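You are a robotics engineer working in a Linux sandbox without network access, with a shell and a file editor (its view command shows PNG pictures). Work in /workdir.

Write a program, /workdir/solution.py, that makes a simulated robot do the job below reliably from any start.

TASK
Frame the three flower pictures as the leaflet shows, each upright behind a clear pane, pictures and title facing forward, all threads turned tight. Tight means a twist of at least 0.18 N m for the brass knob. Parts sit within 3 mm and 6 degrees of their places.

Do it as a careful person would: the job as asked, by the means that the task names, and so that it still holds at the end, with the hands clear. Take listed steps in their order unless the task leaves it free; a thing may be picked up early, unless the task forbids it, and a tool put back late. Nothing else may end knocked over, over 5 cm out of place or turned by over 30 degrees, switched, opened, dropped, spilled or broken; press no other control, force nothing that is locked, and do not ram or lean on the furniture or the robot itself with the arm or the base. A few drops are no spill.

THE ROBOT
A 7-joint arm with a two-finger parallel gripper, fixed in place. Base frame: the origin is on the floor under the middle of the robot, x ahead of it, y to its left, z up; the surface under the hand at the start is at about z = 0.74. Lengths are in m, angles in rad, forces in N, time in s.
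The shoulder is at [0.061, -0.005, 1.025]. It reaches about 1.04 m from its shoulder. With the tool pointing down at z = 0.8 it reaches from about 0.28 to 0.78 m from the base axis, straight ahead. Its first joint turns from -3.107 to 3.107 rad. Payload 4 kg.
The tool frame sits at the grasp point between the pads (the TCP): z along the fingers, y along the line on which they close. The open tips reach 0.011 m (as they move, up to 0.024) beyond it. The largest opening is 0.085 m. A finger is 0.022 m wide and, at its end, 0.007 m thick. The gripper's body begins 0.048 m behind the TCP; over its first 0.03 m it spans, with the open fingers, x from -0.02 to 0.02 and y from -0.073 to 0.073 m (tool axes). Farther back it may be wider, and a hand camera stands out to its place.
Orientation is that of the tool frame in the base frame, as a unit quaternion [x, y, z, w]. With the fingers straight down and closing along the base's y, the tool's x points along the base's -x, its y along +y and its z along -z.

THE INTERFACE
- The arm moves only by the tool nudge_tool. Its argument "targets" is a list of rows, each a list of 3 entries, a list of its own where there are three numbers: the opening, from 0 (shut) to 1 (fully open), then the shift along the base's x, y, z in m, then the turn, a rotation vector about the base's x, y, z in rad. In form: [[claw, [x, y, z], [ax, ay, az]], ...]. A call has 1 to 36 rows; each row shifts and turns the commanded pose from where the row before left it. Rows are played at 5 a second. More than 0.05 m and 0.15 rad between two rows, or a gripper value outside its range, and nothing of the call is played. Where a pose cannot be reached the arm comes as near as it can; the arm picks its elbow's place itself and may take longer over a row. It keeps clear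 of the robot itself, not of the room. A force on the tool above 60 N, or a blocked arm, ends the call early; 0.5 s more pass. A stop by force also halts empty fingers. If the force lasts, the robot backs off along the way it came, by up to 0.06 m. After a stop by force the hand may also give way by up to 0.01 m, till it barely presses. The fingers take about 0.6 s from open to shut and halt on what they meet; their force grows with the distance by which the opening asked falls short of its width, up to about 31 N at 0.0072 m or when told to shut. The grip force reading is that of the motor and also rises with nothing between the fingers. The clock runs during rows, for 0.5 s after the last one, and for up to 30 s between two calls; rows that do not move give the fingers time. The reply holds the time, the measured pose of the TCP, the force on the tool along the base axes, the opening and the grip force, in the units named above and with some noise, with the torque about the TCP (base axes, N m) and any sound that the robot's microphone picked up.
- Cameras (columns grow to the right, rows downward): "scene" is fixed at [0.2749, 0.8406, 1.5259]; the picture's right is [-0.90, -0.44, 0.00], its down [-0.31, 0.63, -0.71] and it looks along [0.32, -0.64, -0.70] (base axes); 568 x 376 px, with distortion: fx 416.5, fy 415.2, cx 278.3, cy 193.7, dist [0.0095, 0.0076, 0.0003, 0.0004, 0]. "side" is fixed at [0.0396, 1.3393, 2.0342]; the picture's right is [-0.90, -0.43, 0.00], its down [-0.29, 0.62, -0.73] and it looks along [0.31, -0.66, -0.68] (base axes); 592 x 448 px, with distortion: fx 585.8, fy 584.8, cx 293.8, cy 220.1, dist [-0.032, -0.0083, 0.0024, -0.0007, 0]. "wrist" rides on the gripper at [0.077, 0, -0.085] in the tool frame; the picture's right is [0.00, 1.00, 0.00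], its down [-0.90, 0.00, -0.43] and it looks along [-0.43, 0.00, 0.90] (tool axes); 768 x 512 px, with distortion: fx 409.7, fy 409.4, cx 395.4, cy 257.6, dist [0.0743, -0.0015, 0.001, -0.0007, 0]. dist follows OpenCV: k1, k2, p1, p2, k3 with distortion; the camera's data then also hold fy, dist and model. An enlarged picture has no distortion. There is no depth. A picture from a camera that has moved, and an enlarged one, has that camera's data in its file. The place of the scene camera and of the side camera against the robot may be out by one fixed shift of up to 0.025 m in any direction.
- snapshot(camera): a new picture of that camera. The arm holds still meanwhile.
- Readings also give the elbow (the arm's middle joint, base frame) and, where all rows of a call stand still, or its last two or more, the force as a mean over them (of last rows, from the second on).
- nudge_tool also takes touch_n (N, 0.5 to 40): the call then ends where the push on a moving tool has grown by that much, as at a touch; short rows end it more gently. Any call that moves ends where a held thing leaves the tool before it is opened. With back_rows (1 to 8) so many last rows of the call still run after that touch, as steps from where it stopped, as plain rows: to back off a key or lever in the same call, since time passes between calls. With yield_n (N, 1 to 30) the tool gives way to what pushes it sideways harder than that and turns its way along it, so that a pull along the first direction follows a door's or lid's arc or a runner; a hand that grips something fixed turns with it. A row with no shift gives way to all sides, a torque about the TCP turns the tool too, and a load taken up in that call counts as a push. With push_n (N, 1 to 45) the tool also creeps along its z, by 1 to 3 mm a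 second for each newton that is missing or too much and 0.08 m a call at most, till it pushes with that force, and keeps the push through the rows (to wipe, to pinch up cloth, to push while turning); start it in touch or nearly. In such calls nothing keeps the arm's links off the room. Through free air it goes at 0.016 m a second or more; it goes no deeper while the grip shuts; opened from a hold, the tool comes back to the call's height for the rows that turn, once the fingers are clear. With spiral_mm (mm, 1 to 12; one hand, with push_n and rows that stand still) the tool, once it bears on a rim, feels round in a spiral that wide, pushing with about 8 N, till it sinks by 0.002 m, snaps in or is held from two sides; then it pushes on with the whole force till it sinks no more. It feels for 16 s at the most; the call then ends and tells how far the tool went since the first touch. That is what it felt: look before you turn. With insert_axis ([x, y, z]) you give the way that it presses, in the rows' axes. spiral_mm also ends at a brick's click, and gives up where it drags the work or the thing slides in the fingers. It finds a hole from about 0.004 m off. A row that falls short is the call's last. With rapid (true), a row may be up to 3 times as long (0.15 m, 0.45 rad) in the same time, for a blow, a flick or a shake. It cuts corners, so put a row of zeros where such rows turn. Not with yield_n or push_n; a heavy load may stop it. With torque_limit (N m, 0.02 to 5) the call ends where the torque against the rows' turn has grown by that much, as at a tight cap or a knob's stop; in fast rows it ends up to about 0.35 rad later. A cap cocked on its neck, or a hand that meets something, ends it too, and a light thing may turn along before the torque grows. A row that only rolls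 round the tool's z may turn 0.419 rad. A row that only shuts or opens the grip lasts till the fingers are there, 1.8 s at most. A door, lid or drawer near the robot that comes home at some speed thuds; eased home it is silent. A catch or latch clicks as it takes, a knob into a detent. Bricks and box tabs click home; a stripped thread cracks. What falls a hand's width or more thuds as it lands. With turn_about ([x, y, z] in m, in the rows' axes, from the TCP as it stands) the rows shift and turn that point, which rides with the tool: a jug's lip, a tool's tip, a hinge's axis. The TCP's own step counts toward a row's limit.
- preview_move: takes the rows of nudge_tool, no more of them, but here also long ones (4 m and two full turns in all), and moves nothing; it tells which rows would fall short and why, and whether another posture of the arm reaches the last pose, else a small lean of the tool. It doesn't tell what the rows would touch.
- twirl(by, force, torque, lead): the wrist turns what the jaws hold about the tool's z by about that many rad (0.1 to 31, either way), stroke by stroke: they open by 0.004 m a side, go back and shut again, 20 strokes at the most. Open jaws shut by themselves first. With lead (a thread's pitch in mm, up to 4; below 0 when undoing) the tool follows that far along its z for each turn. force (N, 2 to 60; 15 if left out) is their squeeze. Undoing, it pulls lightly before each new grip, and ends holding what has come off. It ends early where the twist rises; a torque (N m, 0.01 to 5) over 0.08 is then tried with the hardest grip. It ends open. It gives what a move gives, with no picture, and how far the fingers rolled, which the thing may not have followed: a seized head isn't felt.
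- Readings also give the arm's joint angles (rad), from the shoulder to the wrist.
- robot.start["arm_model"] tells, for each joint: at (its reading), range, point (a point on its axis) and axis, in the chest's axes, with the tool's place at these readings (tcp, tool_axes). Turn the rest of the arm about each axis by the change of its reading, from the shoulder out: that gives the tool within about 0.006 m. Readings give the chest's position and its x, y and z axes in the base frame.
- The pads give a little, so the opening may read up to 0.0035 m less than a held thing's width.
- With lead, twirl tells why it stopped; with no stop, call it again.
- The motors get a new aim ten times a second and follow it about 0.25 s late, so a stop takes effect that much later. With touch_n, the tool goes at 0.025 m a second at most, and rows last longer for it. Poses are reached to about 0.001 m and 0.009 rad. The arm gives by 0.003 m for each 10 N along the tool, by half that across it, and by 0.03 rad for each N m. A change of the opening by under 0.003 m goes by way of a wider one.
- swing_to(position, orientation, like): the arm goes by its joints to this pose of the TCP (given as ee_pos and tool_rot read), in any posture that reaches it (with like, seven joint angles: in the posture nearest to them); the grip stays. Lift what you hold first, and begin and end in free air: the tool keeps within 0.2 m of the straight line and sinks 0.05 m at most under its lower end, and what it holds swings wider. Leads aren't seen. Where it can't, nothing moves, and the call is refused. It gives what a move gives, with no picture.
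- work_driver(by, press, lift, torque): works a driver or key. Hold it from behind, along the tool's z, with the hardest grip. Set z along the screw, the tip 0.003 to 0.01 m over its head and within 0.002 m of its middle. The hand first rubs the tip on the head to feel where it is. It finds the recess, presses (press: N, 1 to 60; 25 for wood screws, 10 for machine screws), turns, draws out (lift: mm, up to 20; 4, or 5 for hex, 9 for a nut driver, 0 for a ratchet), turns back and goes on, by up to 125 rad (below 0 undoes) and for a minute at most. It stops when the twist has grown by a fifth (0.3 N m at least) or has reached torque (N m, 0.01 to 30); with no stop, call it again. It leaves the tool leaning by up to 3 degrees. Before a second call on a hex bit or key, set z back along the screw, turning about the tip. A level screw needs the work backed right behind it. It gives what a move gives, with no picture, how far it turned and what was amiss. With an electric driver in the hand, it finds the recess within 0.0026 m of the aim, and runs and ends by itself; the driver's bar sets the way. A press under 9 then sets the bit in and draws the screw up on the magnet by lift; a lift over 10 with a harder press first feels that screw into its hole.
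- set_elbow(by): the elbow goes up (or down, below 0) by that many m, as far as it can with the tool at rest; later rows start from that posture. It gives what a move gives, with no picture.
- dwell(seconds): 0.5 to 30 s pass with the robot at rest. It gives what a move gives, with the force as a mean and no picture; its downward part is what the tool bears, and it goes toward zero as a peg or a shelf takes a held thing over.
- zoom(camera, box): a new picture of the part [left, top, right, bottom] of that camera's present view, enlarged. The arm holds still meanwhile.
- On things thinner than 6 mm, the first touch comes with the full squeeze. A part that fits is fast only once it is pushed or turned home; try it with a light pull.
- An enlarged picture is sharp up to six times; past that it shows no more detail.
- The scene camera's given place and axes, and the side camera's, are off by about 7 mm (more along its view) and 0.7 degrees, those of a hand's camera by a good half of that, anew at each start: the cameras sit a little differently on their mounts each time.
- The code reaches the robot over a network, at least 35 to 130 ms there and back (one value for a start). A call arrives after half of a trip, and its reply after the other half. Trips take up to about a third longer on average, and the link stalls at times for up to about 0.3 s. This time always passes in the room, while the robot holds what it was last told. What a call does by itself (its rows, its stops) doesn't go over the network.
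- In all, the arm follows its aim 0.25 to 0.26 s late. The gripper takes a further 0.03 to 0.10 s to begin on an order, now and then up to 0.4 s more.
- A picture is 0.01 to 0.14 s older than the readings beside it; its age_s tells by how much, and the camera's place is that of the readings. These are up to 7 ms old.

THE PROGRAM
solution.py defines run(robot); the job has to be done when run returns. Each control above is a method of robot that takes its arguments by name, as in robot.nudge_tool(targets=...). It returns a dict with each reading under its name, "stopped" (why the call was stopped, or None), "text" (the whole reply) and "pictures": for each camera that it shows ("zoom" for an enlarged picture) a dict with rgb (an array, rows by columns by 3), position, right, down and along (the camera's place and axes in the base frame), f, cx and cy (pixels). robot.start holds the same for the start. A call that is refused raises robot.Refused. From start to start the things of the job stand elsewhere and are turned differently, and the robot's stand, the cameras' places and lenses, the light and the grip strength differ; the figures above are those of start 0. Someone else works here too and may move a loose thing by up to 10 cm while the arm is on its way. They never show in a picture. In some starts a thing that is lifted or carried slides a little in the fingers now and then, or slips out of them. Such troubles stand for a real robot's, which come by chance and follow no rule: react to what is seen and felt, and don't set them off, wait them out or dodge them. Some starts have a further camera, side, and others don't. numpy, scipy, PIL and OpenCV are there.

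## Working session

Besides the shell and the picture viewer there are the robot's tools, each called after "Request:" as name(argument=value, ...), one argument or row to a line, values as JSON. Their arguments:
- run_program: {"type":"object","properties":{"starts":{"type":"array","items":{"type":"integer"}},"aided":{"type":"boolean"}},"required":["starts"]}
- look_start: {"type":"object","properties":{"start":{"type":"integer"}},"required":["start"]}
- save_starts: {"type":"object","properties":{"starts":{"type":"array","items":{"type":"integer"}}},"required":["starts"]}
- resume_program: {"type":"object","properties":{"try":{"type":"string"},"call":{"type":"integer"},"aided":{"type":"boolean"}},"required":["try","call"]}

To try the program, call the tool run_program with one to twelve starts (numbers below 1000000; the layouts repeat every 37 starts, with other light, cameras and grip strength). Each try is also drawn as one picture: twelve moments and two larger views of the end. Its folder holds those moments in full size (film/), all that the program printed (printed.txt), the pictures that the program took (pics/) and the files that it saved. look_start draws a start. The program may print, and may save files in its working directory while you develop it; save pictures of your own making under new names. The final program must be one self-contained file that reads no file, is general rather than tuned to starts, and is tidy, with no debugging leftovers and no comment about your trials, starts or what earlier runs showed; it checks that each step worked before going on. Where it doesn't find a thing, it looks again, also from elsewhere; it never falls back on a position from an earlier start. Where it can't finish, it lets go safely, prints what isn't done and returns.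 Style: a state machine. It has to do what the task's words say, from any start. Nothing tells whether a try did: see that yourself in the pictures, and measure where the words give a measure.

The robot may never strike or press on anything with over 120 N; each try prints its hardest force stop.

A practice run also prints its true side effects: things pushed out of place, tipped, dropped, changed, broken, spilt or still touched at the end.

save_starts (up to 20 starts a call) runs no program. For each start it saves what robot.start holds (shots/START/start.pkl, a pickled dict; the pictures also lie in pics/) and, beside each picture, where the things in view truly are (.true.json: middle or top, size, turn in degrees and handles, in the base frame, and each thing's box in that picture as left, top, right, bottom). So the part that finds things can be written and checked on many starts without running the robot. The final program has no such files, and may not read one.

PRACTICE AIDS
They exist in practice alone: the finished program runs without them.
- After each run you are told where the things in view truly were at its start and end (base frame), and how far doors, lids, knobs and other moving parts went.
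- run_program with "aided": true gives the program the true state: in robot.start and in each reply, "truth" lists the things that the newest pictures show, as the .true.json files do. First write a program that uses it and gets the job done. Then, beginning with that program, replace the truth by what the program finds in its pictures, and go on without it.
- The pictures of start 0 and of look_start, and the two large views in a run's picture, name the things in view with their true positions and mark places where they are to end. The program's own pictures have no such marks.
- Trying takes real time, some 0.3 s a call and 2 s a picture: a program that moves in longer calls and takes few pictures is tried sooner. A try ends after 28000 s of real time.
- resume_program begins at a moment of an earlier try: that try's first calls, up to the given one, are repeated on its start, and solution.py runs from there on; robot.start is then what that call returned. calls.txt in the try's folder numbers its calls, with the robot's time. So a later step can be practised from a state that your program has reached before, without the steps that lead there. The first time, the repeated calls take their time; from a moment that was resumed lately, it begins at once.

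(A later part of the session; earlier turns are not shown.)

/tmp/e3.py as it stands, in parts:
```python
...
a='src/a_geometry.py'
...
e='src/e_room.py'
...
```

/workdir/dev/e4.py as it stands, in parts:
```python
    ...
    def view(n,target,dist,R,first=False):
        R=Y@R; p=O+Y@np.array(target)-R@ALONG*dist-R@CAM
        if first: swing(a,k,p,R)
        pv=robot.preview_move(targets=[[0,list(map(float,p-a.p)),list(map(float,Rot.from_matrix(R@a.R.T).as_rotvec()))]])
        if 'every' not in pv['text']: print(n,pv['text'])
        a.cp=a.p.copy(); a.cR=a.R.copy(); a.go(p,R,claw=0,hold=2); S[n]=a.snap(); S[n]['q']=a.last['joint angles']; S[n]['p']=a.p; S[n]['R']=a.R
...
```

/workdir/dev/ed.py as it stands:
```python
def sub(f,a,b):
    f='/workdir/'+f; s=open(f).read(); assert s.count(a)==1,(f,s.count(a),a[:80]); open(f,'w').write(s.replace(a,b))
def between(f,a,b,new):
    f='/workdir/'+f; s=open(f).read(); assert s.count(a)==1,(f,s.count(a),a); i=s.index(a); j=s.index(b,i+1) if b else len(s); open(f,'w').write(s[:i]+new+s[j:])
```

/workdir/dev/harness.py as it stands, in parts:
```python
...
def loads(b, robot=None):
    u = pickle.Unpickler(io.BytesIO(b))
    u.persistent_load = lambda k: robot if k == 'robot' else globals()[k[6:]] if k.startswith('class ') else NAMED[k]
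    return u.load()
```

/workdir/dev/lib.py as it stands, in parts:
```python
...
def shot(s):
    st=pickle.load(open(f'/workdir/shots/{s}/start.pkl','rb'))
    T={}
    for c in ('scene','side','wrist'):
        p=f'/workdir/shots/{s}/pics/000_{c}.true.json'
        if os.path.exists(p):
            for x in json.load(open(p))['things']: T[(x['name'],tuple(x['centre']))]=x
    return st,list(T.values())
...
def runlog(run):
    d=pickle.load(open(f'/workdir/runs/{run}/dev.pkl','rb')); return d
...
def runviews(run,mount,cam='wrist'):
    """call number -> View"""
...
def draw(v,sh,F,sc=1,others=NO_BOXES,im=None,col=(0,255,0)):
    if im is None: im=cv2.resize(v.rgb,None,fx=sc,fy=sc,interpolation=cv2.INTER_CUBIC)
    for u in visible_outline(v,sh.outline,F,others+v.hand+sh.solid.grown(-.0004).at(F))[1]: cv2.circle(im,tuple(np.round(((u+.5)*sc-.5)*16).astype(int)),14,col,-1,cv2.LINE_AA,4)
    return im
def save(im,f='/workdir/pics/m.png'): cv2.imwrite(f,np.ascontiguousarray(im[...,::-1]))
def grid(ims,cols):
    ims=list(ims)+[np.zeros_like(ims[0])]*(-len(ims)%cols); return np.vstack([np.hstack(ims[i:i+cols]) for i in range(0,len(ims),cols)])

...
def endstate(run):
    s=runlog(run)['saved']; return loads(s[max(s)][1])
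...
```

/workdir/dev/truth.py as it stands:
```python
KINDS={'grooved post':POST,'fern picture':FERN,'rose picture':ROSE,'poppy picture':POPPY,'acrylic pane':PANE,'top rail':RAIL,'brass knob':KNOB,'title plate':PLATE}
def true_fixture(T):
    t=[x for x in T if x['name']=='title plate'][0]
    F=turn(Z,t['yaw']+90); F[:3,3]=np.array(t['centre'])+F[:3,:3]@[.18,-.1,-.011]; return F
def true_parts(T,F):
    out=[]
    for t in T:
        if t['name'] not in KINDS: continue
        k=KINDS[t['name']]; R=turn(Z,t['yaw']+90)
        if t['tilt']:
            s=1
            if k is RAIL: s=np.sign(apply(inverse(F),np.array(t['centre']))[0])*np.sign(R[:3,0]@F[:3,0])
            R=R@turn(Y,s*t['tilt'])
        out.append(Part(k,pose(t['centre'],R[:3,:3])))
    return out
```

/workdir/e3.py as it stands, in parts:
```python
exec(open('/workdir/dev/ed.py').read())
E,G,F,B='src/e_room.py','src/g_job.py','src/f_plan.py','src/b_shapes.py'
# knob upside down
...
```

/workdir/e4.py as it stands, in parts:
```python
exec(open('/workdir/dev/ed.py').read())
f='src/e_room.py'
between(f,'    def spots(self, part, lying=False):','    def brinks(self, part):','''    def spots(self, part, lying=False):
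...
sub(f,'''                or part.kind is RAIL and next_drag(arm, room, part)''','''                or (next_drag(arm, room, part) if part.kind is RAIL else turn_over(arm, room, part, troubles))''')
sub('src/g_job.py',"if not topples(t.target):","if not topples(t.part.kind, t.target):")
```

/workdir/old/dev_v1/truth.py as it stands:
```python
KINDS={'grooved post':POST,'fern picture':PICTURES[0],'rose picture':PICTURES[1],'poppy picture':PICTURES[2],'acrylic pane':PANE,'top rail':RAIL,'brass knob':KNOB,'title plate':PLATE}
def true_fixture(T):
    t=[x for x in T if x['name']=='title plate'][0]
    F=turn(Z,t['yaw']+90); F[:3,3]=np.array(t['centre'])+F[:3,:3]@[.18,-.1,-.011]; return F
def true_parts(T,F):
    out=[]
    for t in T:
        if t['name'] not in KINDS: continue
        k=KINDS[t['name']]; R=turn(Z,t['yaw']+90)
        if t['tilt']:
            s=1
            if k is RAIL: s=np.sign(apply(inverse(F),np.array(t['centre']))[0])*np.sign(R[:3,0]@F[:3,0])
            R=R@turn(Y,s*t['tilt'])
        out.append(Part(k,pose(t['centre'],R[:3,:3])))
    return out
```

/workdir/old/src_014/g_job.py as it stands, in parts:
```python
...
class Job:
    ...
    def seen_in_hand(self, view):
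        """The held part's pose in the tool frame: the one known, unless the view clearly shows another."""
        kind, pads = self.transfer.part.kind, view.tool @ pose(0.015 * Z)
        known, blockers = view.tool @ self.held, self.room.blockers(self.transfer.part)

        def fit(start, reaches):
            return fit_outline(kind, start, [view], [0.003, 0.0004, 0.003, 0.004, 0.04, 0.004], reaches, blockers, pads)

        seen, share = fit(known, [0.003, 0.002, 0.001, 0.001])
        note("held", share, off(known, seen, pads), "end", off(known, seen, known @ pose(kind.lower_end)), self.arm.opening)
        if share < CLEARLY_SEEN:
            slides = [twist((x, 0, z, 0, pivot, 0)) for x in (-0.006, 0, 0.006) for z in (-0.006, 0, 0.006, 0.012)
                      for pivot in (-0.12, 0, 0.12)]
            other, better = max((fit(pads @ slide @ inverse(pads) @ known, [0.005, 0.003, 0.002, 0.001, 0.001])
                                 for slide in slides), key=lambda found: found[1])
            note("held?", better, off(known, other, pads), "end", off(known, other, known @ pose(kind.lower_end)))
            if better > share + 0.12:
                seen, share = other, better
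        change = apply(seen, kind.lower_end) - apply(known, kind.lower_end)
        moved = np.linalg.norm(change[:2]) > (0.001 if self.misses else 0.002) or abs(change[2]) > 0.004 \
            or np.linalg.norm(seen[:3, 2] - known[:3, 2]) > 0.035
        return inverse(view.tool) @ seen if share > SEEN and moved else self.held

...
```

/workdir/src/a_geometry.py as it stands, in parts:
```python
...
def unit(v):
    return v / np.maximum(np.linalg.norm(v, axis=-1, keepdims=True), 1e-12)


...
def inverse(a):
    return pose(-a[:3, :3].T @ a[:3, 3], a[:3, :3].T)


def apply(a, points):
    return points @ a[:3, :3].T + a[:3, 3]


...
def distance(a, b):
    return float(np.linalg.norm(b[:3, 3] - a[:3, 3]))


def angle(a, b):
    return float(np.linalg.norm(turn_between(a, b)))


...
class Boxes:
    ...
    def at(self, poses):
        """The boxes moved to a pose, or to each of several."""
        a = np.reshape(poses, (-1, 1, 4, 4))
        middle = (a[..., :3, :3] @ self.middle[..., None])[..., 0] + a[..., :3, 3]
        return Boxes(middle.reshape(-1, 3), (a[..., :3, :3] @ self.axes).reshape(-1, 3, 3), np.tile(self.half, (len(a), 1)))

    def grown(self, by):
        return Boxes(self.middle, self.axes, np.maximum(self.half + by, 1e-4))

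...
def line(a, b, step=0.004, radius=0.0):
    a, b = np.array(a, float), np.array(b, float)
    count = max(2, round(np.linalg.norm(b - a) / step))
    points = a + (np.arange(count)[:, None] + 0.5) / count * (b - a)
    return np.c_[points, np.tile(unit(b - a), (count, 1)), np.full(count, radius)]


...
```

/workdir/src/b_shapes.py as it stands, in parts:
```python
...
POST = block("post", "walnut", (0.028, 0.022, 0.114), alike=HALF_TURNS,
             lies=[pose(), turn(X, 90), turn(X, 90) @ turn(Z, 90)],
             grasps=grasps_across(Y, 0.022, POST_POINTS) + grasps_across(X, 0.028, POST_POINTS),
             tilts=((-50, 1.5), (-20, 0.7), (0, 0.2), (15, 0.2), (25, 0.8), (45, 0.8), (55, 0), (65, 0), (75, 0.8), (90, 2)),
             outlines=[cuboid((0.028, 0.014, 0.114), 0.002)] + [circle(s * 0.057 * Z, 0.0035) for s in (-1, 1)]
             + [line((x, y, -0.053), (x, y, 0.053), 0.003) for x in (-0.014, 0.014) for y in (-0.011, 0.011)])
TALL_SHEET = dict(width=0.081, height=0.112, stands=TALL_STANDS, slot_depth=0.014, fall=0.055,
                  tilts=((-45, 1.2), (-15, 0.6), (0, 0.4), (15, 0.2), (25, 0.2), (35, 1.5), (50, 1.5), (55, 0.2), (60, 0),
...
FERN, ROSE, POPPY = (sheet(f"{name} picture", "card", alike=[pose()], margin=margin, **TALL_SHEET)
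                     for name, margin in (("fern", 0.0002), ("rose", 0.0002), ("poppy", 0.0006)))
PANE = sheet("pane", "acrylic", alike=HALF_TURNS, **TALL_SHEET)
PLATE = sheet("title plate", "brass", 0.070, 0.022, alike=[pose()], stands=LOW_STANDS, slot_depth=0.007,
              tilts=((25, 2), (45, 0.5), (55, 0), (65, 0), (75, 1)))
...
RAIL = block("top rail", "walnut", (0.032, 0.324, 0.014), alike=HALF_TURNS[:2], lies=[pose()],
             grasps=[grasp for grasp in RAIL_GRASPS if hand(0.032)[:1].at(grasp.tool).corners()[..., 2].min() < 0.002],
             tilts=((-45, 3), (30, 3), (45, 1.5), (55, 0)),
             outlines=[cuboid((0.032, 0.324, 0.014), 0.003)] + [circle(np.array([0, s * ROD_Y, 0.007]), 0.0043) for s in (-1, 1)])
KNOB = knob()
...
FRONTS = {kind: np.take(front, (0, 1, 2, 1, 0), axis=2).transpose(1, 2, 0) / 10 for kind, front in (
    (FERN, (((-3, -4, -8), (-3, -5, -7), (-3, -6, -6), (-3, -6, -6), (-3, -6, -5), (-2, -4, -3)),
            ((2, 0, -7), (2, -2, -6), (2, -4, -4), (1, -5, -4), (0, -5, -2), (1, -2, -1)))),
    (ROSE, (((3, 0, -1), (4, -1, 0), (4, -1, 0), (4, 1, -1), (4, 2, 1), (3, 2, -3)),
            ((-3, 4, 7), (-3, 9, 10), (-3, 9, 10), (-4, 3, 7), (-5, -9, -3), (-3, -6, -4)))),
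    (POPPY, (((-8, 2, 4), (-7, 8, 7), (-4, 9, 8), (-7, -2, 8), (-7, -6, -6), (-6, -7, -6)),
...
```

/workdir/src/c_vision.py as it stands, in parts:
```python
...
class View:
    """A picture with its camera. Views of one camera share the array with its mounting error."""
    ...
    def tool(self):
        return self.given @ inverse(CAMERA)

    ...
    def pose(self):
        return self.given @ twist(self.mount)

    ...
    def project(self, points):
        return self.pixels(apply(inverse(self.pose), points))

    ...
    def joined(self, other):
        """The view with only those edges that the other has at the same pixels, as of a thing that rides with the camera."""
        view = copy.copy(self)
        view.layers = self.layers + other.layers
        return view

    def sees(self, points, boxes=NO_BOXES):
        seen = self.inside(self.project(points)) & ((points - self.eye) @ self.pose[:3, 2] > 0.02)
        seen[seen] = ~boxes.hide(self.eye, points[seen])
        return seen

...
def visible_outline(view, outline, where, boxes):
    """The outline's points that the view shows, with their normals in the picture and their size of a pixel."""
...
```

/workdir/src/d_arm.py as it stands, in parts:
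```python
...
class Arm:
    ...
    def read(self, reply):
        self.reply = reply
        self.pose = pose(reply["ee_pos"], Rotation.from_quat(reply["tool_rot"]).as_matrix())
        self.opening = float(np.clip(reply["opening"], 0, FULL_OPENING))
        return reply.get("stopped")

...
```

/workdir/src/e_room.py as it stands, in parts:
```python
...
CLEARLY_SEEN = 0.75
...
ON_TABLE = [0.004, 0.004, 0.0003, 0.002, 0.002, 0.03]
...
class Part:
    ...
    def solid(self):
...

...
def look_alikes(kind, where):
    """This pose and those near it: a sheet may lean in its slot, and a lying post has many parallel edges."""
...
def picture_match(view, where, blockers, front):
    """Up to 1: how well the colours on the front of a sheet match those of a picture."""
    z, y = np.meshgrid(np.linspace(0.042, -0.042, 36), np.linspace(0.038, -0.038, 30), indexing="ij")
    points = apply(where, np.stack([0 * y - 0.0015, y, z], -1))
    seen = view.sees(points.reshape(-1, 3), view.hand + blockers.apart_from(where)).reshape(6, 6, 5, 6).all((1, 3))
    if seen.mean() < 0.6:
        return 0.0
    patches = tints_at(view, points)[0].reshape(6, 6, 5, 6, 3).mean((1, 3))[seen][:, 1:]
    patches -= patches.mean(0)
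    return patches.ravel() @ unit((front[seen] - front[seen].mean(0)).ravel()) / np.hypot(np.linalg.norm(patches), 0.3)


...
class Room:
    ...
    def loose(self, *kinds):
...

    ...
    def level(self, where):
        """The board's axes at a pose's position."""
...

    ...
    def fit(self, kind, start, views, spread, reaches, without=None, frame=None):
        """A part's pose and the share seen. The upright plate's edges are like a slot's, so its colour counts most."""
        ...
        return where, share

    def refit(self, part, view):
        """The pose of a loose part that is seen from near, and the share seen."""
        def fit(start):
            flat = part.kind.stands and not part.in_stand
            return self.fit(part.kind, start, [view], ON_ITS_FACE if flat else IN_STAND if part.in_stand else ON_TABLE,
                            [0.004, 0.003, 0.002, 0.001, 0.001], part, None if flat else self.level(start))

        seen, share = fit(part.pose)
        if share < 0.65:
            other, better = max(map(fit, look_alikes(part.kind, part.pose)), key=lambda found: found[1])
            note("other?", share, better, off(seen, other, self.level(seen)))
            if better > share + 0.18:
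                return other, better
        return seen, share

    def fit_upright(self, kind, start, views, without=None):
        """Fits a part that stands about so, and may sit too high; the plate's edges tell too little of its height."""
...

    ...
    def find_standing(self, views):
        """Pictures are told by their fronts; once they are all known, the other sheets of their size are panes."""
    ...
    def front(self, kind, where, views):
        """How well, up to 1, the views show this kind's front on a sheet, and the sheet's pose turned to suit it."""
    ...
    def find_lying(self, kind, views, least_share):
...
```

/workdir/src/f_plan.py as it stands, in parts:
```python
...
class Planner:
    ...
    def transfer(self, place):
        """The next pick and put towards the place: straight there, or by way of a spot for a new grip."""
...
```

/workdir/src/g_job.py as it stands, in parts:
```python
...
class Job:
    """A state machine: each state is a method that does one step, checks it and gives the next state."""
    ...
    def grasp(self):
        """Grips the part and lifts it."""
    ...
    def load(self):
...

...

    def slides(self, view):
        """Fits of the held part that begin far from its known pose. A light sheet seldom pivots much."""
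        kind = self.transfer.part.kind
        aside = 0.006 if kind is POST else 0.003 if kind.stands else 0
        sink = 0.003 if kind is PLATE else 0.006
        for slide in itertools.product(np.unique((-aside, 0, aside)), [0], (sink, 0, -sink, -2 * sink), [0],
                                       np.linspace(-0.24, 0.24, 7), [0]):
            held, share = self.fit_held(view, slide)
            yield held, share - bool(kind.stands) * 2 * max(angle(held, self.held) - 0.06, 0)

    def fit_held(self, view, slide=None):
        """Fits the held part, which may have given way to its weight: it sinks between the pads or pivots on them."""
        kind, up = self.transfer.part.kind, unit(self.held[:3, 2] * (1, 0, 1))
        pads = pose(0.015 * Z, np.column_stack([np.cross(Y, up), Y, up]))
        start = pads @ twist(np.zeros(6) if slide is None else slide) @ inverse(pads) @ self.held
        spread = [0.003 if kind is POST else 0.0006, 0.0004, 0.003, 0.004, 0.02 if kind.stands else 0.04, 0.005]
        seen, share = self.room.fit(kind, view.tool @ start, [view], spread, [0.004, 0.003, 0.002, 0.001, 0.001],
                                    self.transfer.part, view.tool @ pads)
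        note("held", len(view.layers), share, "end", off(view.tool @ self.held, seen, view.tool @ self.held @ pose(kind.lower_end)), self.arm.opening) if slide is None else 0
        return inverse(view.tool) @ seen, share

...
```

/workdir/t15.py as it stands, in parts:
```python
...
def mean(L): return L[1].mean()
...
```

```bash
cd /workdir && cat > dev/pc.py <<'EOF'
exec(open('dev/lib.py').read())
QUIET=1
cases=pickle.load(open('/tmp/post_cases.pkl','rb'))
def mk(d):
    v=View.__new__(View); v.__dict__.update(d); v.log=cv2.GaussianBlur(np.log(v.rgb.astype(np.float32)+12),(0,0),.7); v.layers=[v.log]; return v
def job(c):
    J=Job.__new__(Job); J.__dict__.update(loads(c['state'])); return J
OLD=POST.outline.copy()
def grooves(xs,step=.003,ends=False):
    return np.vstack([OLD]+[line((s*x,y,-.053),(s*x,y,.053),step) for x in xs for s in(-1,1) for y in(-.011,.011)])
EOF
cat > t80.py <<'EOF'
exec(open('dev/pc.py').read())
ims=[]
sel=[c for c in cases if c['what']=='approach']
n=0
for c in sel[::7]:
    J=job(c); p=J.transfer.part; v=mk(c['views'][0]); N=loads(c['next']); w=N['transfer'].part.pose
    if abs(w[2,2])>.5 and n%3: n+=1; continue
    n+=1
    POST.outline=grooves((.0045,.0085),.006)
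    im=draw(v,POST,w,sc=2); u=v.project(w[None,:3,3])[0]*2; x0=int(np.clip(u[0]-250,0,1536-500)); y0=int(np.clip(u[1]-250,0,1024-500))
    ims.append(im[y0:y0+500,x0:x0+500])
    if len(ims)==9: break
save(grid(ims,3))
EOF
python t80.py
```

```text
(no output)
```

View /workdir/pics/m.png

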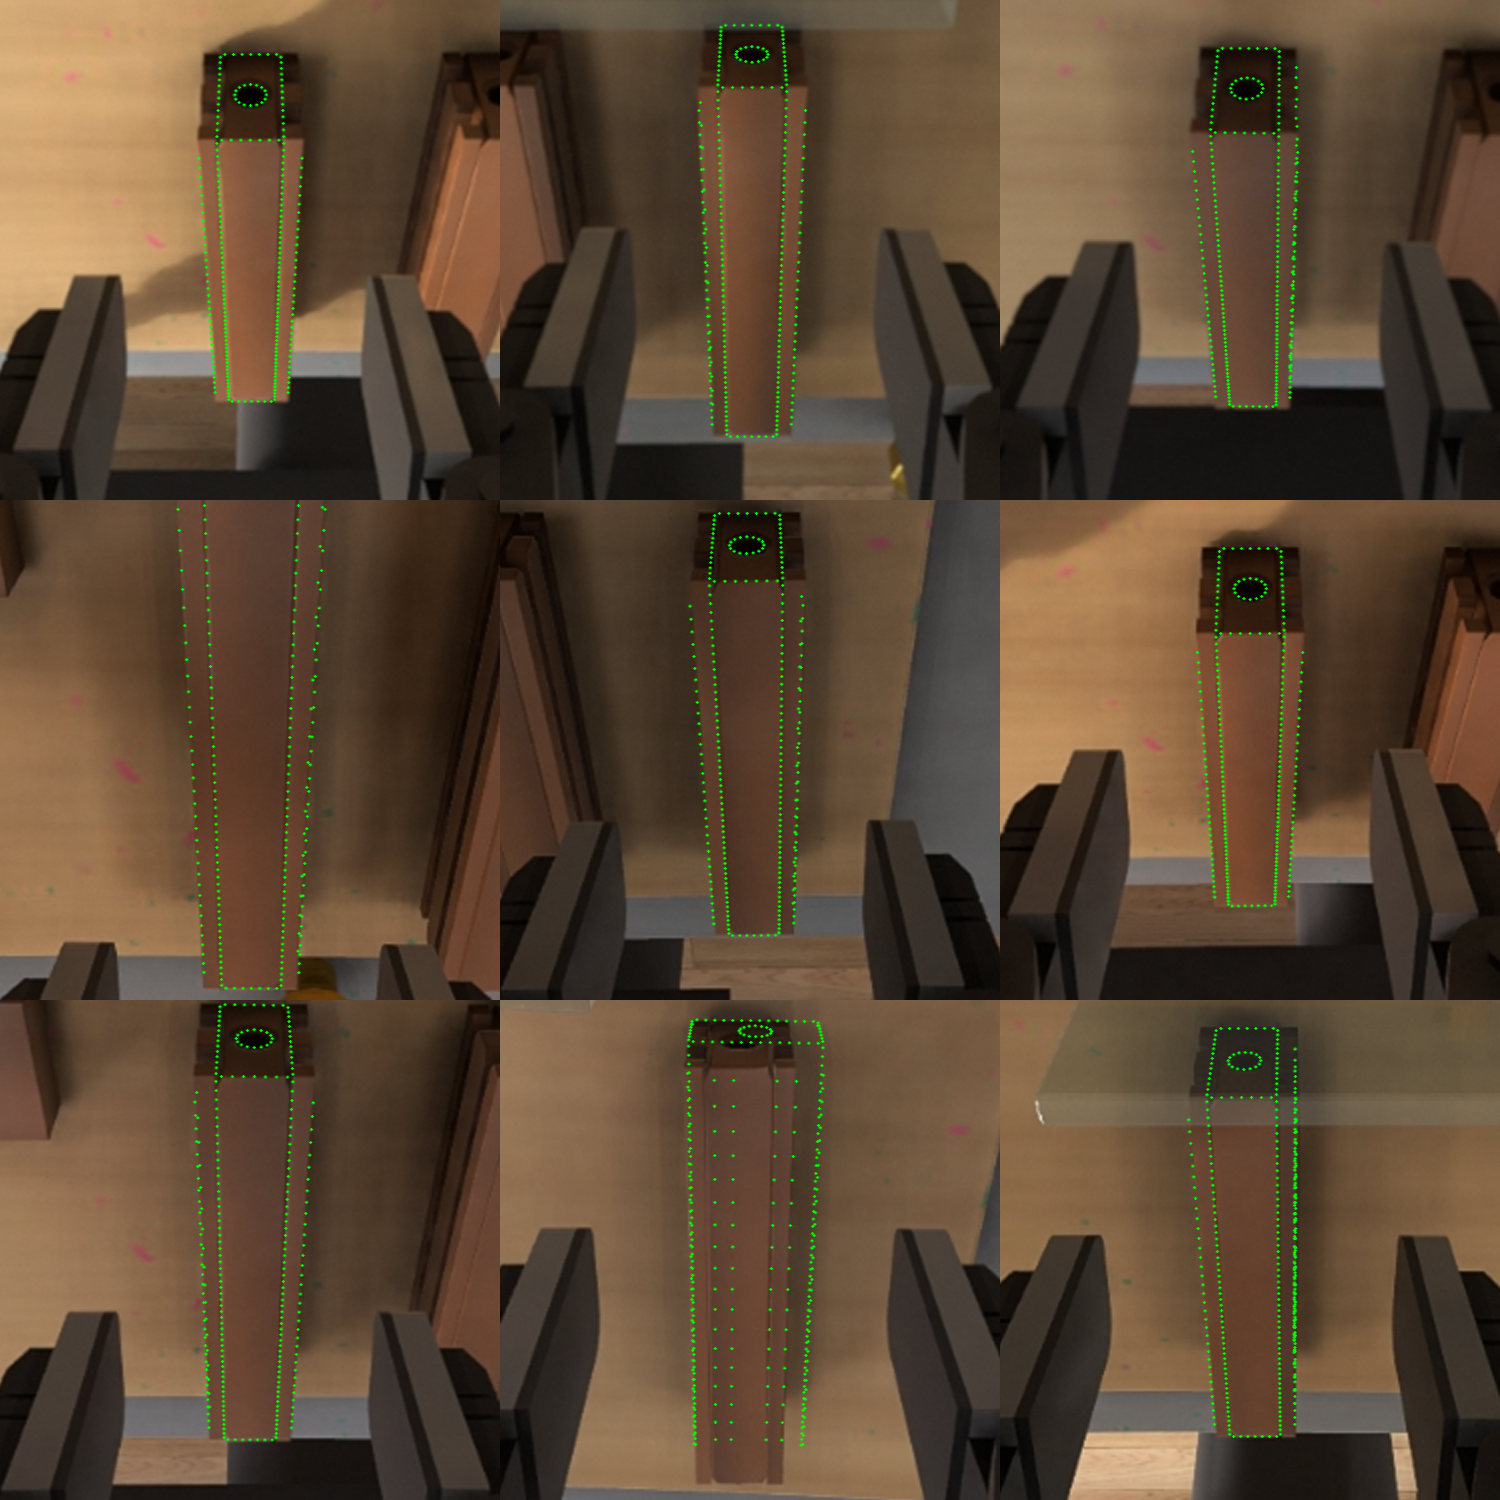

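```bash
cd /workdir && cat > t81.py <<'EOF'
exec(open('dev/pc.py').read())
VAR={'old':OLD,'both':grooves((.0045,.0085),.003),'both6':grooves((.0045,.0085),.006)}
res={k:[] for k in VAR}
for c in [c for c in cases if c['what']=='align']:
    J=job(c); t=J.transfer; vs=[mk(d) for d in c['views']]; v=vs[-1].joined(vs[0]) if len(vs)>1 else vs[0]; J.arm=v
    wide=t.grasp.width>.025
    for name,o in VAR.items():
        POST.outline=o; h,sh=J.fit_held(v); e=(apply(inverse(J.held)@h,POST.lower_end)-POST.lower_end)*1e3
        res[name].append((wide,t.grasp.tilt,bool(t.place),sh,np.hypot(*e[:2]),abs(e[2]),c['run'][1:3]+'/'+c['run'][9:],c['k']))
for name in VAR:
    print(name)
    for key in sorted({(r[0],int(r[1]//20*20) if np.isfinite(r[1]) else 999) for r in res[name]}):
        R=[r for r in res[name] if (r[0],int(r[1]//20*20) if np.isfinite(r[1]) else 999)==key]; a=np.array([r[3:6] for r in R])
        print('  ',key,len(R),'share',np.percentile(a[:,0],[0,20,50]).round(2),'err',np.percentile(a[:,1],[50,80,100]).round(1))
for rs in zip(*res.values()):
    if rs[0][2] and max(r[4] for r in rs)>1.8: print(rs[0][6:],rs[0][:2],[(round(r[3],2),round(float(r[4]),1)) for r in rs])
EOF
time python t81.py
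```

```text
old
   (False, 0) 5 share [0.81 0.84 0.88] err [0.7 0.9 0.9]
   (False, 40) 9 share [0.76 0.87 0.91] err [0.7 0.8 1.1]
   (False, 60) 63 share [0.66 0.8  0.85] err [0.5 0.8 1.3]
   (False, 80) 69 share [0.23 0.74 0.8 ] err [0.5 0.9 3.3]
   (np.False_, 999) 1 share [0.85 0.85 0.85] err [1.7 1.7 1.7]
   (True, 0) 26 share [0.4  0.81 0.86] err [0.6 0.8 2.1]
   (True, 40) 7 share [0.73 0.78 0.86] err [1.4 3.6 8.6]
   (True, 60) 4 share [0.88 0.89 0.9 ] err [0.4 0.6 0.8]
both
   (False, 0) 5 share [0.81 0.84 0.88] err [0.7 0.9 0.9]
   (False, 40) 9 share [0.76 0.87 0.91] err [0.7 0.8 1.1]
   (False, 60) 63 share [0.66 0.8  0.85] err [0.5 0.8 1.3]
   (False, 80) 69 share [0.23 0.74 0.8 ] err [0.5 0.9 3.3]
   (np.False_, 999) 1 share [0.86 0.86 0.86] err [1.7 1.7 1.7]
   (True, 0) 26 share [0.44 0.83 0.88] err [0.5 0.8 2.6]
   (True, 40) 7 share [0.72 0.87 0.88] err [0.6 2.7 3.6]
   (True, 60) 4 share [0.92 0.92 0.93] err [0.5 0.7 0.9]
both6
   (False, 0) 5 share [0.81 0.84 0.88] err [0.7 0.9 0.9]
   (False, 40) 9 share [0.76 0.87 0.91] err [0.7 0.8 1.1]
   (False, 60) 63 share [0.66 0.8  0.85] err [0.5 0.8 1.3]
   (False, 80) 69 share [0.23 0.74 0.8 ] err [0.5 0.9 3.3]
   (np.False_, 999) 1 share [0.77 0.77 0.77] err [1.5 1.5 1.5]
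   (True, 0) 26 share [0.43 0.82 0.87] err [0.6 0.8 2.6]
   (True, 40) 7 share [0.73 0.88 0.89] err [0.6 2.8 3.7]
   (True, 60) 4 share [0.91 0.93 0.94] err [0.5 0.6 0.8]
('22/18', 201) (True, 55) [(0.93, 3.1), (0.94, 3.1), (0.94, 3.1)]
('22/19', 99) (False, 80) [(0.74, 1.8), (0.74, 1.8), (0.74, 1.8)]
('22/6', 269) (True, 55) [(0.86, 3.7), (0.87, 3.6), (0.88, 3.7)]
('26/28', 194) (True, 55) [(0.73, 8.6), (0.88, 0.4), (0.89, 0.5)]
('26/29', 123) (True, 10) [(0.43, 2.1), (0.45, 2.6), (0.46, 2.6)]
('26/29', 128) (True, 10) [(0.4, 1.5), (0.44, 1.8), (0.43, 1.7)]
real	0m38.851s
user	0m37.013s
sys	0m1.553s
```

```bash
cd /workdir && cat > t82.py <<'EOF'
exec(open('dev/pc.py').read())
POST.outline=grooves((.0045,.0085),.006)
def count(J,v,h):
    w=v.tool@h; return len(visible_outline(v,POST.outline,w,v.hand+POST.solid.grown(-.0004).at(w))[0])
for c in [c for c in cases if c['what']=='align' and len(c['views'])>1]:
    J=job(c); t=J.transfer
    if not t.place: continue
    vs=[mk(d) for d in c['views']]; v=vs[-1].joined(vs[0]); J.arm=v
    h,sh=J.fit_held(v); err=lambda a,b:round(float(np.linalg.norm(apply(inverse(a)@b,POST.lower_end)-POST.lower_end)*1e3),1)
    al=[(round(s,2),err(h,o),count(J,v,o)) for o,s in J.slides(v)]
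    far=[a for a in al if a[1]>2]
    print(c['run'][1:3]+'/'+c['run'][9:],c['k'],t.grasp.width,t.grasp.tilt,'local',round(sh,2),err(J.held,h),count(J,v,h),'best',max(al),'far',max(far))
EOF
time python t82.py
cat > t83.py <<'EOF'
exec(open('dev/pc.py').read())
VAR={'old':OLD,'both6':grooves((.0045,.0085),.006)}
rows=[]
for c in [c for c in cases if c['what']=='approach'][::2]:
    J=job(c); p=J.transfer.part; v=mk(c['views'][0]); r=J.room
    if abs(p.pose[2,2])>.5: continue
    row=[]
    for name,o in VAR.items():
        POST.outline=o
        fits=[r.fit(POST,s,[v],ON_TABLE,[.004,.003,.002,.001,.001],p,r.level(s)) for s in look_alikes(POST,p.pose)]
        row+=[fits[0][1],max(f[1] for f in fits if abs(f[0][2,0])>.7),max(f[1] for f in fits if abs(f[0][2,0])<.7)]
    rows.append(row)
    if row[3]<.65 or abs(p.pose[2,0])<.7 or row[5]>row[4]-.1: print(c['run'][1:3]+'/'+c['run'][9:],c['k'],'narrow up' if abs(p.pose[2,0])>.7 else 'grooves up',np.round(row,2),c['nxt'][:3])
print(np.percentile(rows,[10,50,90],axis=0))
EOF
time python t83.py
```

```text
22/11 173 0.022 75 local 0.72 1.0 240 best (0.82, 0.7, 240) far (0.76, 5.0, 223)
22/18 84 0.022 80 local 0.91 1.8 161 best (0.91, 0.0, 161) far (0.8, 5.6, 151)
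22/18 201 0.028 55 local 0.94 3.2 180 best (0.94, 0.6, 179) far (0.93, 26.9, 52)
22/19 75 0.022 75 local 0.85 0.5 232 best (0.88, 0.9, 232) far (0.84, 2.5, 232)
22/19 99 0.022 80 local 0.74 1.8 174 best (0.83, 3.6, 191) far (0.83, 3.6, 191)
22/6 95 0.022 80 local 0.7 0.3 171 best (0.79, 4.4, 183) far (0.79, 4.4, 183)
22/6 269 0.028 55 local 0.88 4.0 158 best (0.95, 27.1, 44) far (0.95, 27.1, 44)
23/16 73 0.022 75 local 0.79 0.8 210 best (0.82, 3.2, 222) far (0.82, 3.2, 222)
23/19 103 0.022 80 local 0.72 0.6 170 best (0.82, 9.5, 195) far (0.82, 9.5, 195)
24/20 48 0.022 75 local 0.79 1.9 205 best (0.81, 3.3, 219) far (0.81, 3.3, 219)
24/20 71 0.022 75 local 0.66 0.8 196 best (0.9, 0.5, 198) far (0.82, 3.7, 208)
24/21 68 0.022 75 local 0.84 0.9 183 best (0.84, 0.0, 183) far (0.77, 7.5, 168)
24/21 115 0.022 80 local 0.69 0.3 138 best (0.92, 5.8, 144) far (0.92, 5.8, 144)
24/21 123 0.022 80 local 0.96 0.8 144 best (0.96, 0.0, 144) far (0.87, 7.5, 158)
24/21 130 0.022 80 local 0.98 0.5 144 best (0.98, 0.0, 144) far (0.88, 7.1, 156)
24/21 137 0.022 80 local 0.96 0.6 144 best (0.96, 0.0, 144) far (0.86, 8.8, 160)
24/21 144 0.022 80 local 0.96 0.6 144 best (0.96, 0.0, 144) far (0.89, 4.4, 154)
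24/25 49 0.022 75 local 0.81 0.5 217 best (0.84, 1.5, 223) far (0.82, 2.1, 222)
24/25 98 0.022 80 local 0.71 0.3 160 best (0.81, 3.7, 169) far (0.81, 3.7, 169)
26/26 78 0.022 75 local 0.7 1.2 232 best (0.89, 6.5, 183) far (0.89, 6.5, 183)
26/27 54 0.022 75 local 0.74 0.5 226 best (0.81, 1.9, 233) far (0.8, 3.9, 211)
26/27 79 0.022 75 local 0.86 0.5 232 best (0.93, 0.2, 232) far (0.84, 4.0, 233)
26/28 86 0.022 75 local 0.84 0.7 232 best (0.9, 0.1, 236) far (0.61, 14.9, 212)
26/28 194 0.028 55 local 0.89 0.6 153 best (0.93, 27.7, 56) far (0.93, 27.7, 56)
26/28 203 0.028 55 local 0.73 1.3 91 best (0.92, 27.3, 49) far (0.92, 27.3, 49)
26/29 123 0.028 10 local 0.46 2.6 174 best (0.72, 13.1, 182) far (0.72, 13.1, 182)
26/29 128 0.028 10 local 0.43 1.7 175 best (0.74, 12.0, 186) far (0.74, 12.0, 186)
22/12 98 narrow up [0.78 0.78 0.76 0.79 0.79 0.73] ['grasp', 'carry', 'align']
22/12 189 narrow up [0.52 0.52 0.61 0.53 0.53 0.47] ['recover', 'approach', 'grasp']
22/12 212 narrow up [0.82 0.82 0.86 0.83 0.83 0.78] ['grasp', 'carry', 'align']
22/16 33 narrow up [0.57 0.57 0.62 0.57 0.57 0.59] ['grasp', 'carry', 'align']
22/17 92 narrow up [0.55 0.55 0.66 0.54 0.56 0.59] ['grasp', 'carry', 'align']
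22/17 138 narrow up [0.53 0.53 0.68 0.52 0.52 0.67] ['recover', 'approach', 'approach']
22/18 70 narrow up [0.56 0.56 0.64 0.56 0.56 0.66] ['grasp', 'carry', 'align']
22/4 103 grooves up [0.63 0.9  0.68 0.6  0.9  0.67] ['approach', 'grasp', 'carry']
22/6 40 narrow up [0.8  0.8  0.69 0.8  0.8  0.71] ['grasp', 'carry', 'search']
22/6 216 grooves up [0.65 0.83 0.74 0.63 0.81 0.7 ] ['grasp', 'recover', 'search']
23/1 89 narrow up [0.04 0.05 0.09 0.04 0.04 0.06] ['recover', 'search', 'approach']
23/1 121 narrow up [0.82 0.82 0.79 0.82 0.82 0.74] ['grasp', 'carry', 'align']
23/12 175 narrow up [0.6  0.6  0.78 0.6  0.64 0.75] ['approach', 'recover', 'search']
23/16 129 grooves up [0.53 0.94 0.57 0.51 0.95 0.61] ['approach', 'grasp', 'carry']
23/2 40 narrow up [0.8  0.8  0.84 0.8  0.8  0.8 ] ['grasp', 'carry', 'align']
24/16 209 grooves up [0.55 0.82 0.64 0.44 0.82 0.6 ] ['approach', 'grasp', 'carry']
24/19 126 grooves up [0.66 0.82 0.66 0.61 0.82 0.63] ['grasp', 'recover', 'search']
24/22 90 grooves up [0.54 0.82 0.71 0.54 0.82 0.62] ['approach', 'grasp', 'carry']
24/22 117 grooves up [0.72 0.82 0.72 0.74 0.82 0.74] ['grasp', 'recover', 'search']
26/26 66 narrow up [0.83 0.83 0.81 0.83 0.83 0.73] ['grasp', 'carry', 'align']
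26/28 150 narrow up [0.83 0.83 0.79 0.83 0.83 0.74] ['grasp', 'carry', 'align']
26/28 228 narrow up [0.46 0.46 0.71 0.37 0.47 0.74] ['approach', 'grasp', 'recover']
26/30 44 narrow up [0.8  0.8  0.74 0.8  0.8  0.73] ['grasp', 'carry', 'align']
26/30 97 grooves up [0.56 0.77 0.56 0.55 0.78 0.57] ['approach', 'grasp', 'carry']
26/32 81 narrow up [0.68 0.68 0.64 0.68 0.68 0.64] ['grasp', 'carry', 'align']
[[0.559 0.703 0.511 0.559 0.745 0.478]
 [0.82  0.822 0.649 0.818 0.821 0.633]
 [0.877 0.891 0.745 0.873 0.882 0.729]]
real	2m54.010s
user	2m51.572s
sys	0m0.922s

real	1m33.611s
user	1m32.836s
sys	0m0.748s
```

```bash
cd /workdir && cat > e5.py <<'EOF'
exec(open('/workdir/dev/ed.py').read())
sub('src/b_shapes.py','''for x in (-0.014, 0.014) for y in (-0.011, 0.011)])''','''for x in (-0.014, 0.014) for y in (-0.011, 0.011)]
             + [line((x, y, -0.053), (x, y, 0.053), 0.006) for x in (-0.0085, -0.0045, 0.0045, 0.0085) for y in (-0.011, 0.011)])''')
sub('src/e_room.py','''        if share < 0.65:
            other, better''','''        if share < CLEARLY_SEEN:
            other, better''')
sub('src/e_room.py','''            if better > share + 0.18:''','''            if better > share + (0.05 if better > CLEARLY_SEEN else 0.18):''')
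between('src/g_job.py','    def slides(self, view):','    def fit_held(','''    def slides(self, view):
        """Fits of the held part that begin far from its known pose, but for those that would hide most of its edges."""
        kind = self.transfer.part.kind
        aside = 0.006 if kind is POST else 0.003 if kind.stands else 0
        sink = 0.003 if kind is PLATE else 0.006

        def edges(held):
            where = view.tool @ held
            return view.sees(apply(where, kind.outline[:, :3]), view.hand + kind.solid.grown(-0.0004).at(where)).sum()

        for slide in itertools.product(np.unique((-aside, 0, aside)), [0], (sink, 0, -sink, -2 * sink), [0],
                                       np.linspace(-0.24, 0.24, 7), [0]):
            held, share = self.fit_held(view, slide)
            unlikely = bool(kind.stands) * 2 * max(angle(held, self.held) - 0.06, 0)    # a light sheet seldom pivots much
            yield held, share * (edges(held) > 0.6 * edges(self.held)) - unlikely

''')
EOF
python e5.py
cat > t84.py <<'EOF'
exec(open('dev/lib.py').read())
QUIET=1
NEW=POST.outline.copy(); OLD=NEW[:-8*18]
for run in sys.argv[1:]:
    sv=runlog(run)['saved']; k=min(k for k in sv if sv[k][0]=='search'); S=loads(sv[k][1]); V=runviews(run,S['arm'].mount); vs=[v for n,v in V.items() if n<=k]
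    s=int(run.split('start')[1])
    if not os.path.exists(f'shots/{s}'): continue
    tp=[q for q in true_parts(shot(s)[1],S['room'].board) if q.kind is POST]; out=run
    for o in (OLD,NEW):
        POST.outline=o; r=loads(sv[k][1])['room']; r.parts=[]; r.find_standing(vs); r.find_lying(RAIL,vs,.68); r.find_lying(POST,vs,.68); out+=' |'
        for p in r.loose(POST):
            q=min(tp,key=lambda q:distance(q.pose,p.pose)); d=(p.pose-q.pose)[:3,3]*1e3
            out+=f" {np.hypot(*d[:2]):.1f}"+('Z' if abs(d[2])>2 else '')
    print(out,flush=True)
EOF
python - <<'EOF'
exec(open('/workdir/dev/lib.py').read()); print(len(POST.outline), len(line((0,0,-.053),(0,0,.053),.006)))
EOF
(python t84.py 022_start4 022_start6 022_start12 022_start17 023_start16 023_start1 023_start2 > /tmp/a.txt &) ; python t84.py 024_start16 024_start19 026_start26 026_start28 026_start30 026_start32 026_start33 022_start18; sleep 5; cat /tmp/a.txt
```

```text
628 18
024_start16 | 0.9 1.0 3.9Z | 0.8 1.1 3.8Z
024_start19 | 0.3 0.8 0.7 | 0.3 0.9 0.6
026_start26 | 0.7 0.5 0.6 0.8 | 0.5 0.5 0.6 0.8
026_start28 | 0.4 0.0 | 0.0 0.4
026_start30 | 0.1 4.1Z | 0.1
026_start32 | 1.2 0.4 | 1.1 0.5
026_start33 | 1.5 1.5 | 1.5 1.3 0.8
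022_start18 | 0.6 0.2 0.1 0.1 | 0.6 0.1 0.1 0.1
022_start4 | 0.7 1.0 1.0 | 0.7 1.1 1.1
022_start6 | 0.6 0.7 | 0.6 3.5Z 0.7
022_start12 | 1.3 0.7 0.1 | 0.6 1.3 0.2
022_start17 | 0.8 0.5 0.7 | 0.8 0.5 0.6
023_start16 | 3.7Z 1.1 0.6 | 0.8 1.0 3.6Z
023_start1 | 1.8 1.2 | 1.8 1.2
023_start2 | 0.3 0.8 0.6 | 0.3 0.6 0.8
```

```bash
cd /workdir && cat > t85.py <<'EOF'
exec(open('dev/lib.py').read())
run='026_start32'; S=endstate(run); V=runviews(run,S['arm'].mount); vs=list(V.values())[-2:]; r=S['room']
p=[p for p in r.parts if p.kind is FERN][0]
save(grid([draw(v,FERN,p.pose) for v in vs],2))
for v in vs: print(-p.pose[:3,0]@unit(v.eye-p.pose[:3,3]), apply(inverse(r.foot),v.eye))
EOF
python t85.py
```

```text
0.7636562054231291 [-0.269  0.096  0.309]
0.36671802457084407 [-0.14  -0.032  0.425]
```

View /workdir/pics/m.png

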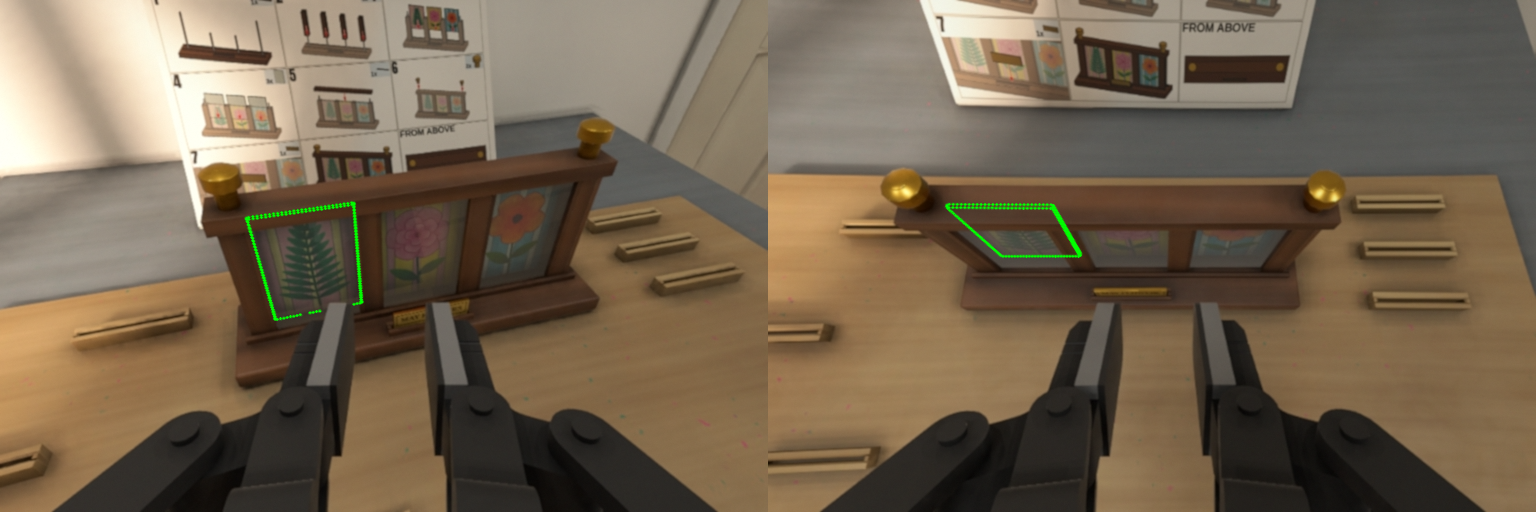

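```bash
cd /workdir && python - <<'EOF'
exec(open('/workdir/dev/ed.py').read())
sub('src/e_room.py',".reshape(6, 6, 5, 6).all((1, 3))",".reshape(6, 6, 5, 6).mean((1, 3)) > 0.8")
EOF
cat > t86.py <<'EOF'
exec(open('dev/lib.py').read())
QUIET=1
for d in sorted(glob.glob('runs/02[346]*')):
    run=d[5:]
    if not os.path.exists(d+'/dev.pkl'): continue
    sv=runlog(run)['saved']; k=max(sv)
    if sv[k][0]!='inspect': continue
    S=loads(sv[k][1]); r=S['room']
    if len(r.parts)<14: continue
    V=runviews(run,S['arm'].mount); vs=[v for n,v in V.items() if n>k]; out=[]
    kinds={q.name:q for q in (*FRONTS,POST,PANE,RAIL,KNOB,PLATE)}
    for p in r.parts:
        if p.kind in FRONTS: m,t=r.front(p.kind,p.pose,vs); out.append(f'{p.kind.name[:2]}{m:.2f}'+'!'*(angle(t,p.pose)>1))
        elif p.kind is not PANE: w,s=r.fit_upright(p.kind,p.pose,vs,p); out.append(f'{p.kind.name[:2]}{s:.2f}/{distance(w,p.pose)*1e3:.1f}')
    print(run[1:3]+'/'+run[9:],len(vs),' '.join(sorted(out)),flush=True)
EOF
python t86.py
```

```text
(no output)
```

```bash
cd /workdir && cat dev/harness.py dev/run2.py build.py; python - <<'EOF'
exec(open('/workdir/dev/lib.py').read())
sv=runlog('026_start32')['saved']; print([(k,sv[k][0]) for k in sorted(sv)[-4:]])
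EOF
```

```text
# ---- dev harness (not part of the final program)
import pickle, io, time, traceback
np.set_printoptions(precision=3, suppress=True, linewidth=220)
def off(a, b, frame=None):
    f = a if frame is None else frame
    c = inverse(f) @ b @ inverse(a) @ f
    if frame is not None and distance(frame, a) > 0.13: c[:3, 3] = (b[:3, 3] - a[:3, 3]) @ f[:3, :3]
    return "[" + " ".join(f"{v:.1f}" for v in c[:3, 3] * 1e3) + " | " + " ".join(f"{v:.0f}" for v in turn_between(pose(), c) * 1e3) + "]"
SPY = None; QUIET = 0
def note(*a):
    print(f"#{SPY.n} t{SPY.t:.0f}" if SPY else "", *[f"{v:.3f}" if isinstance(v, float) else str(v).replace("\n", " | ") for v in a], file=SPY.file if SPY else None, flush=True) if not QUIET else 0
class Spy:
    def __init__(s, robot, n=0):
        s.r, s.n, s.t, s.log, s.Refused, s.start, s.truth = robot, n, 0, [], robot.Refused, robot.start, robot.start.get('truth')
        s.file = open('notes.txt', 'w')
    def __getattr__(s, name):
        def call(**kw):
            s.n += 1
            try: r = getattr(s.r, name)(**kw)
            except s.Refused as e:
                note('REFUSED', name, str(e)[:150]); s.n -= 1; raise
            s.t = r.get('time', s.t)
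            if r.get('pictures') and r.get('truth'): s.truth = r['truth']
            s.log.append((s.n, name, kw, {k: v for k, v in r.items() if k != 'pictures'}))
            if name == 'preview_move' and 'fall short' in r['text']: note('PREVIEW', r['text'][:200])
            for l in r['text'].split('\n'):
                if any(w in l for w in ('sound', 'heard', 'crack', 'click', 'thud', 'microphone')): note('SOUND', l)
            if name == 'set_elbow': note('ELBOW', r['elbow'], r['joint angles'], r['ee_pos'], r['text'][:100])
            return r
        return call
NAMED = {'POST': POST, 'PANE': PANE, 'PLATE': PLATE, 'RAIL': RAIL, 'KNOB': KNOB, **{f'PIC{i}': p for i, p in enumerate((FERN, ROSE, POPPY))}, **{f'PL{i}': p for i, p in enumerate(PLACES)}}
def dumps(x):
    f = io.BytesIO(); p = pickle.Pickler(f)
    def pid(o):
        if isinstance(o, Spy): return 'robot'
        if isinstance(o, type) and o.__name__ in globals() and globals()[o.__name__] is o and o.__module__ == Job.__module__: return 'class ' + o.__name__
        return next((k for k, v in NAMED.items() if v is o), None)
    p.persistent_id = pid; p.dump(x); return f.getvalue()
def loads(b, robot=None):
    u = pickle.Unpickler(io.BytesIO(b))
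    u.persistent_load = lambda k: robot if k == 'robot' else globals()[k[6:]] if k.startswith('class ') else NAMED[k]
    return u.load()
LOUD=0
def true_report(job):
    T=SPY.start.get('truth')
    if not T: return
    F=true_fixture(T); r=job.room; note('board err',off(F,r.board)); tp=true_parts(T,F)
    for p in r.parts:
        q=min((q for q in tp if q.kind is p.kind),key=lambda q:distance(q.pose,p.pose),default=None)
        if q is None or distance(q.pose,p.pose)>.002: note('   ERR',p.kind.name,q and ((p.pose[:3,3]-q.pose[:3,3])@F[:3,:3]*1e3).round(1))
def run(robot):
    global SPY
    SPY = Spy(robot); job = Job(SPY); saved = {}; state = job.locate; first = True; t0=time.time()
    if globals().get('ONLY'): keep=[PLACES[i] for i in ONLY]
    try:
        while state:
            name = state.__name__
            if SPY.t > globals().get('LIMIT', 1700): note('TIME LIMIT'); break
            if name == 'choose' and first:
                first = False; true_report(job)
                if globals().get('SURVEY_ONLY'): break
                if globals().get('ONLY'):
                    Room.missing=(lambda all_: lambda s: Counter(p.kind for p in all_) - globals().get('SKIPPED', Counter()) - Counter(p.kind for p in s.parts))(list(PLACES)); PLACES[:] = keep
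                    if 10 not in ONLY or 11 not in ONLY: globals()['early_move']=lambda *a: None
            views, job.views, lv, job.arm.last_view = job.views, [], job.arm.last_view, None
            saved[SPY.n] = (name, dumps(job.__dict__)); job.views, job.arm.last_view = views, lv
            if name not in ('screw','grasp','insert','align','release','verify','approach'): note('==', name, f'real {time.time()-t0:.0f} cpu {time.process_time():.0f} mem {__import__("resource").getrusage(0).ru_maxrss>>10}')
            try: state = state()
            except (Setback, robot.Refused) as e:
                note('SETBACK in', name, e)
                if job.held is not None or name in ('grasp',): SPY.snapshot(camera='scene')
                state = job.after(e)
    except Exception:
        print(traceback.format_exc())
    job.views = []; job.arm.last_view = None
    saved[SPY.n] = ('end', dumps(job.__dict__))
    pickle.dump(dict(saved=saved, log=SPY.log), open('dev.pkl', 'wb'))
import glob,sys
s=''.join(open(f).read() for f in sorted(glob.glob('/workdir/src/*.py')))
for a in sys.argv[1:]:
    s+='\n'+(open(a).read() if a.endswith('.py') else a)+'\n'
open('/workdir/solution.py','w').write(s.rstrip()+'\n')
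[(746, 'release'), (748, 'verify'), (749, 'inspect'), (757, 'end')]
```

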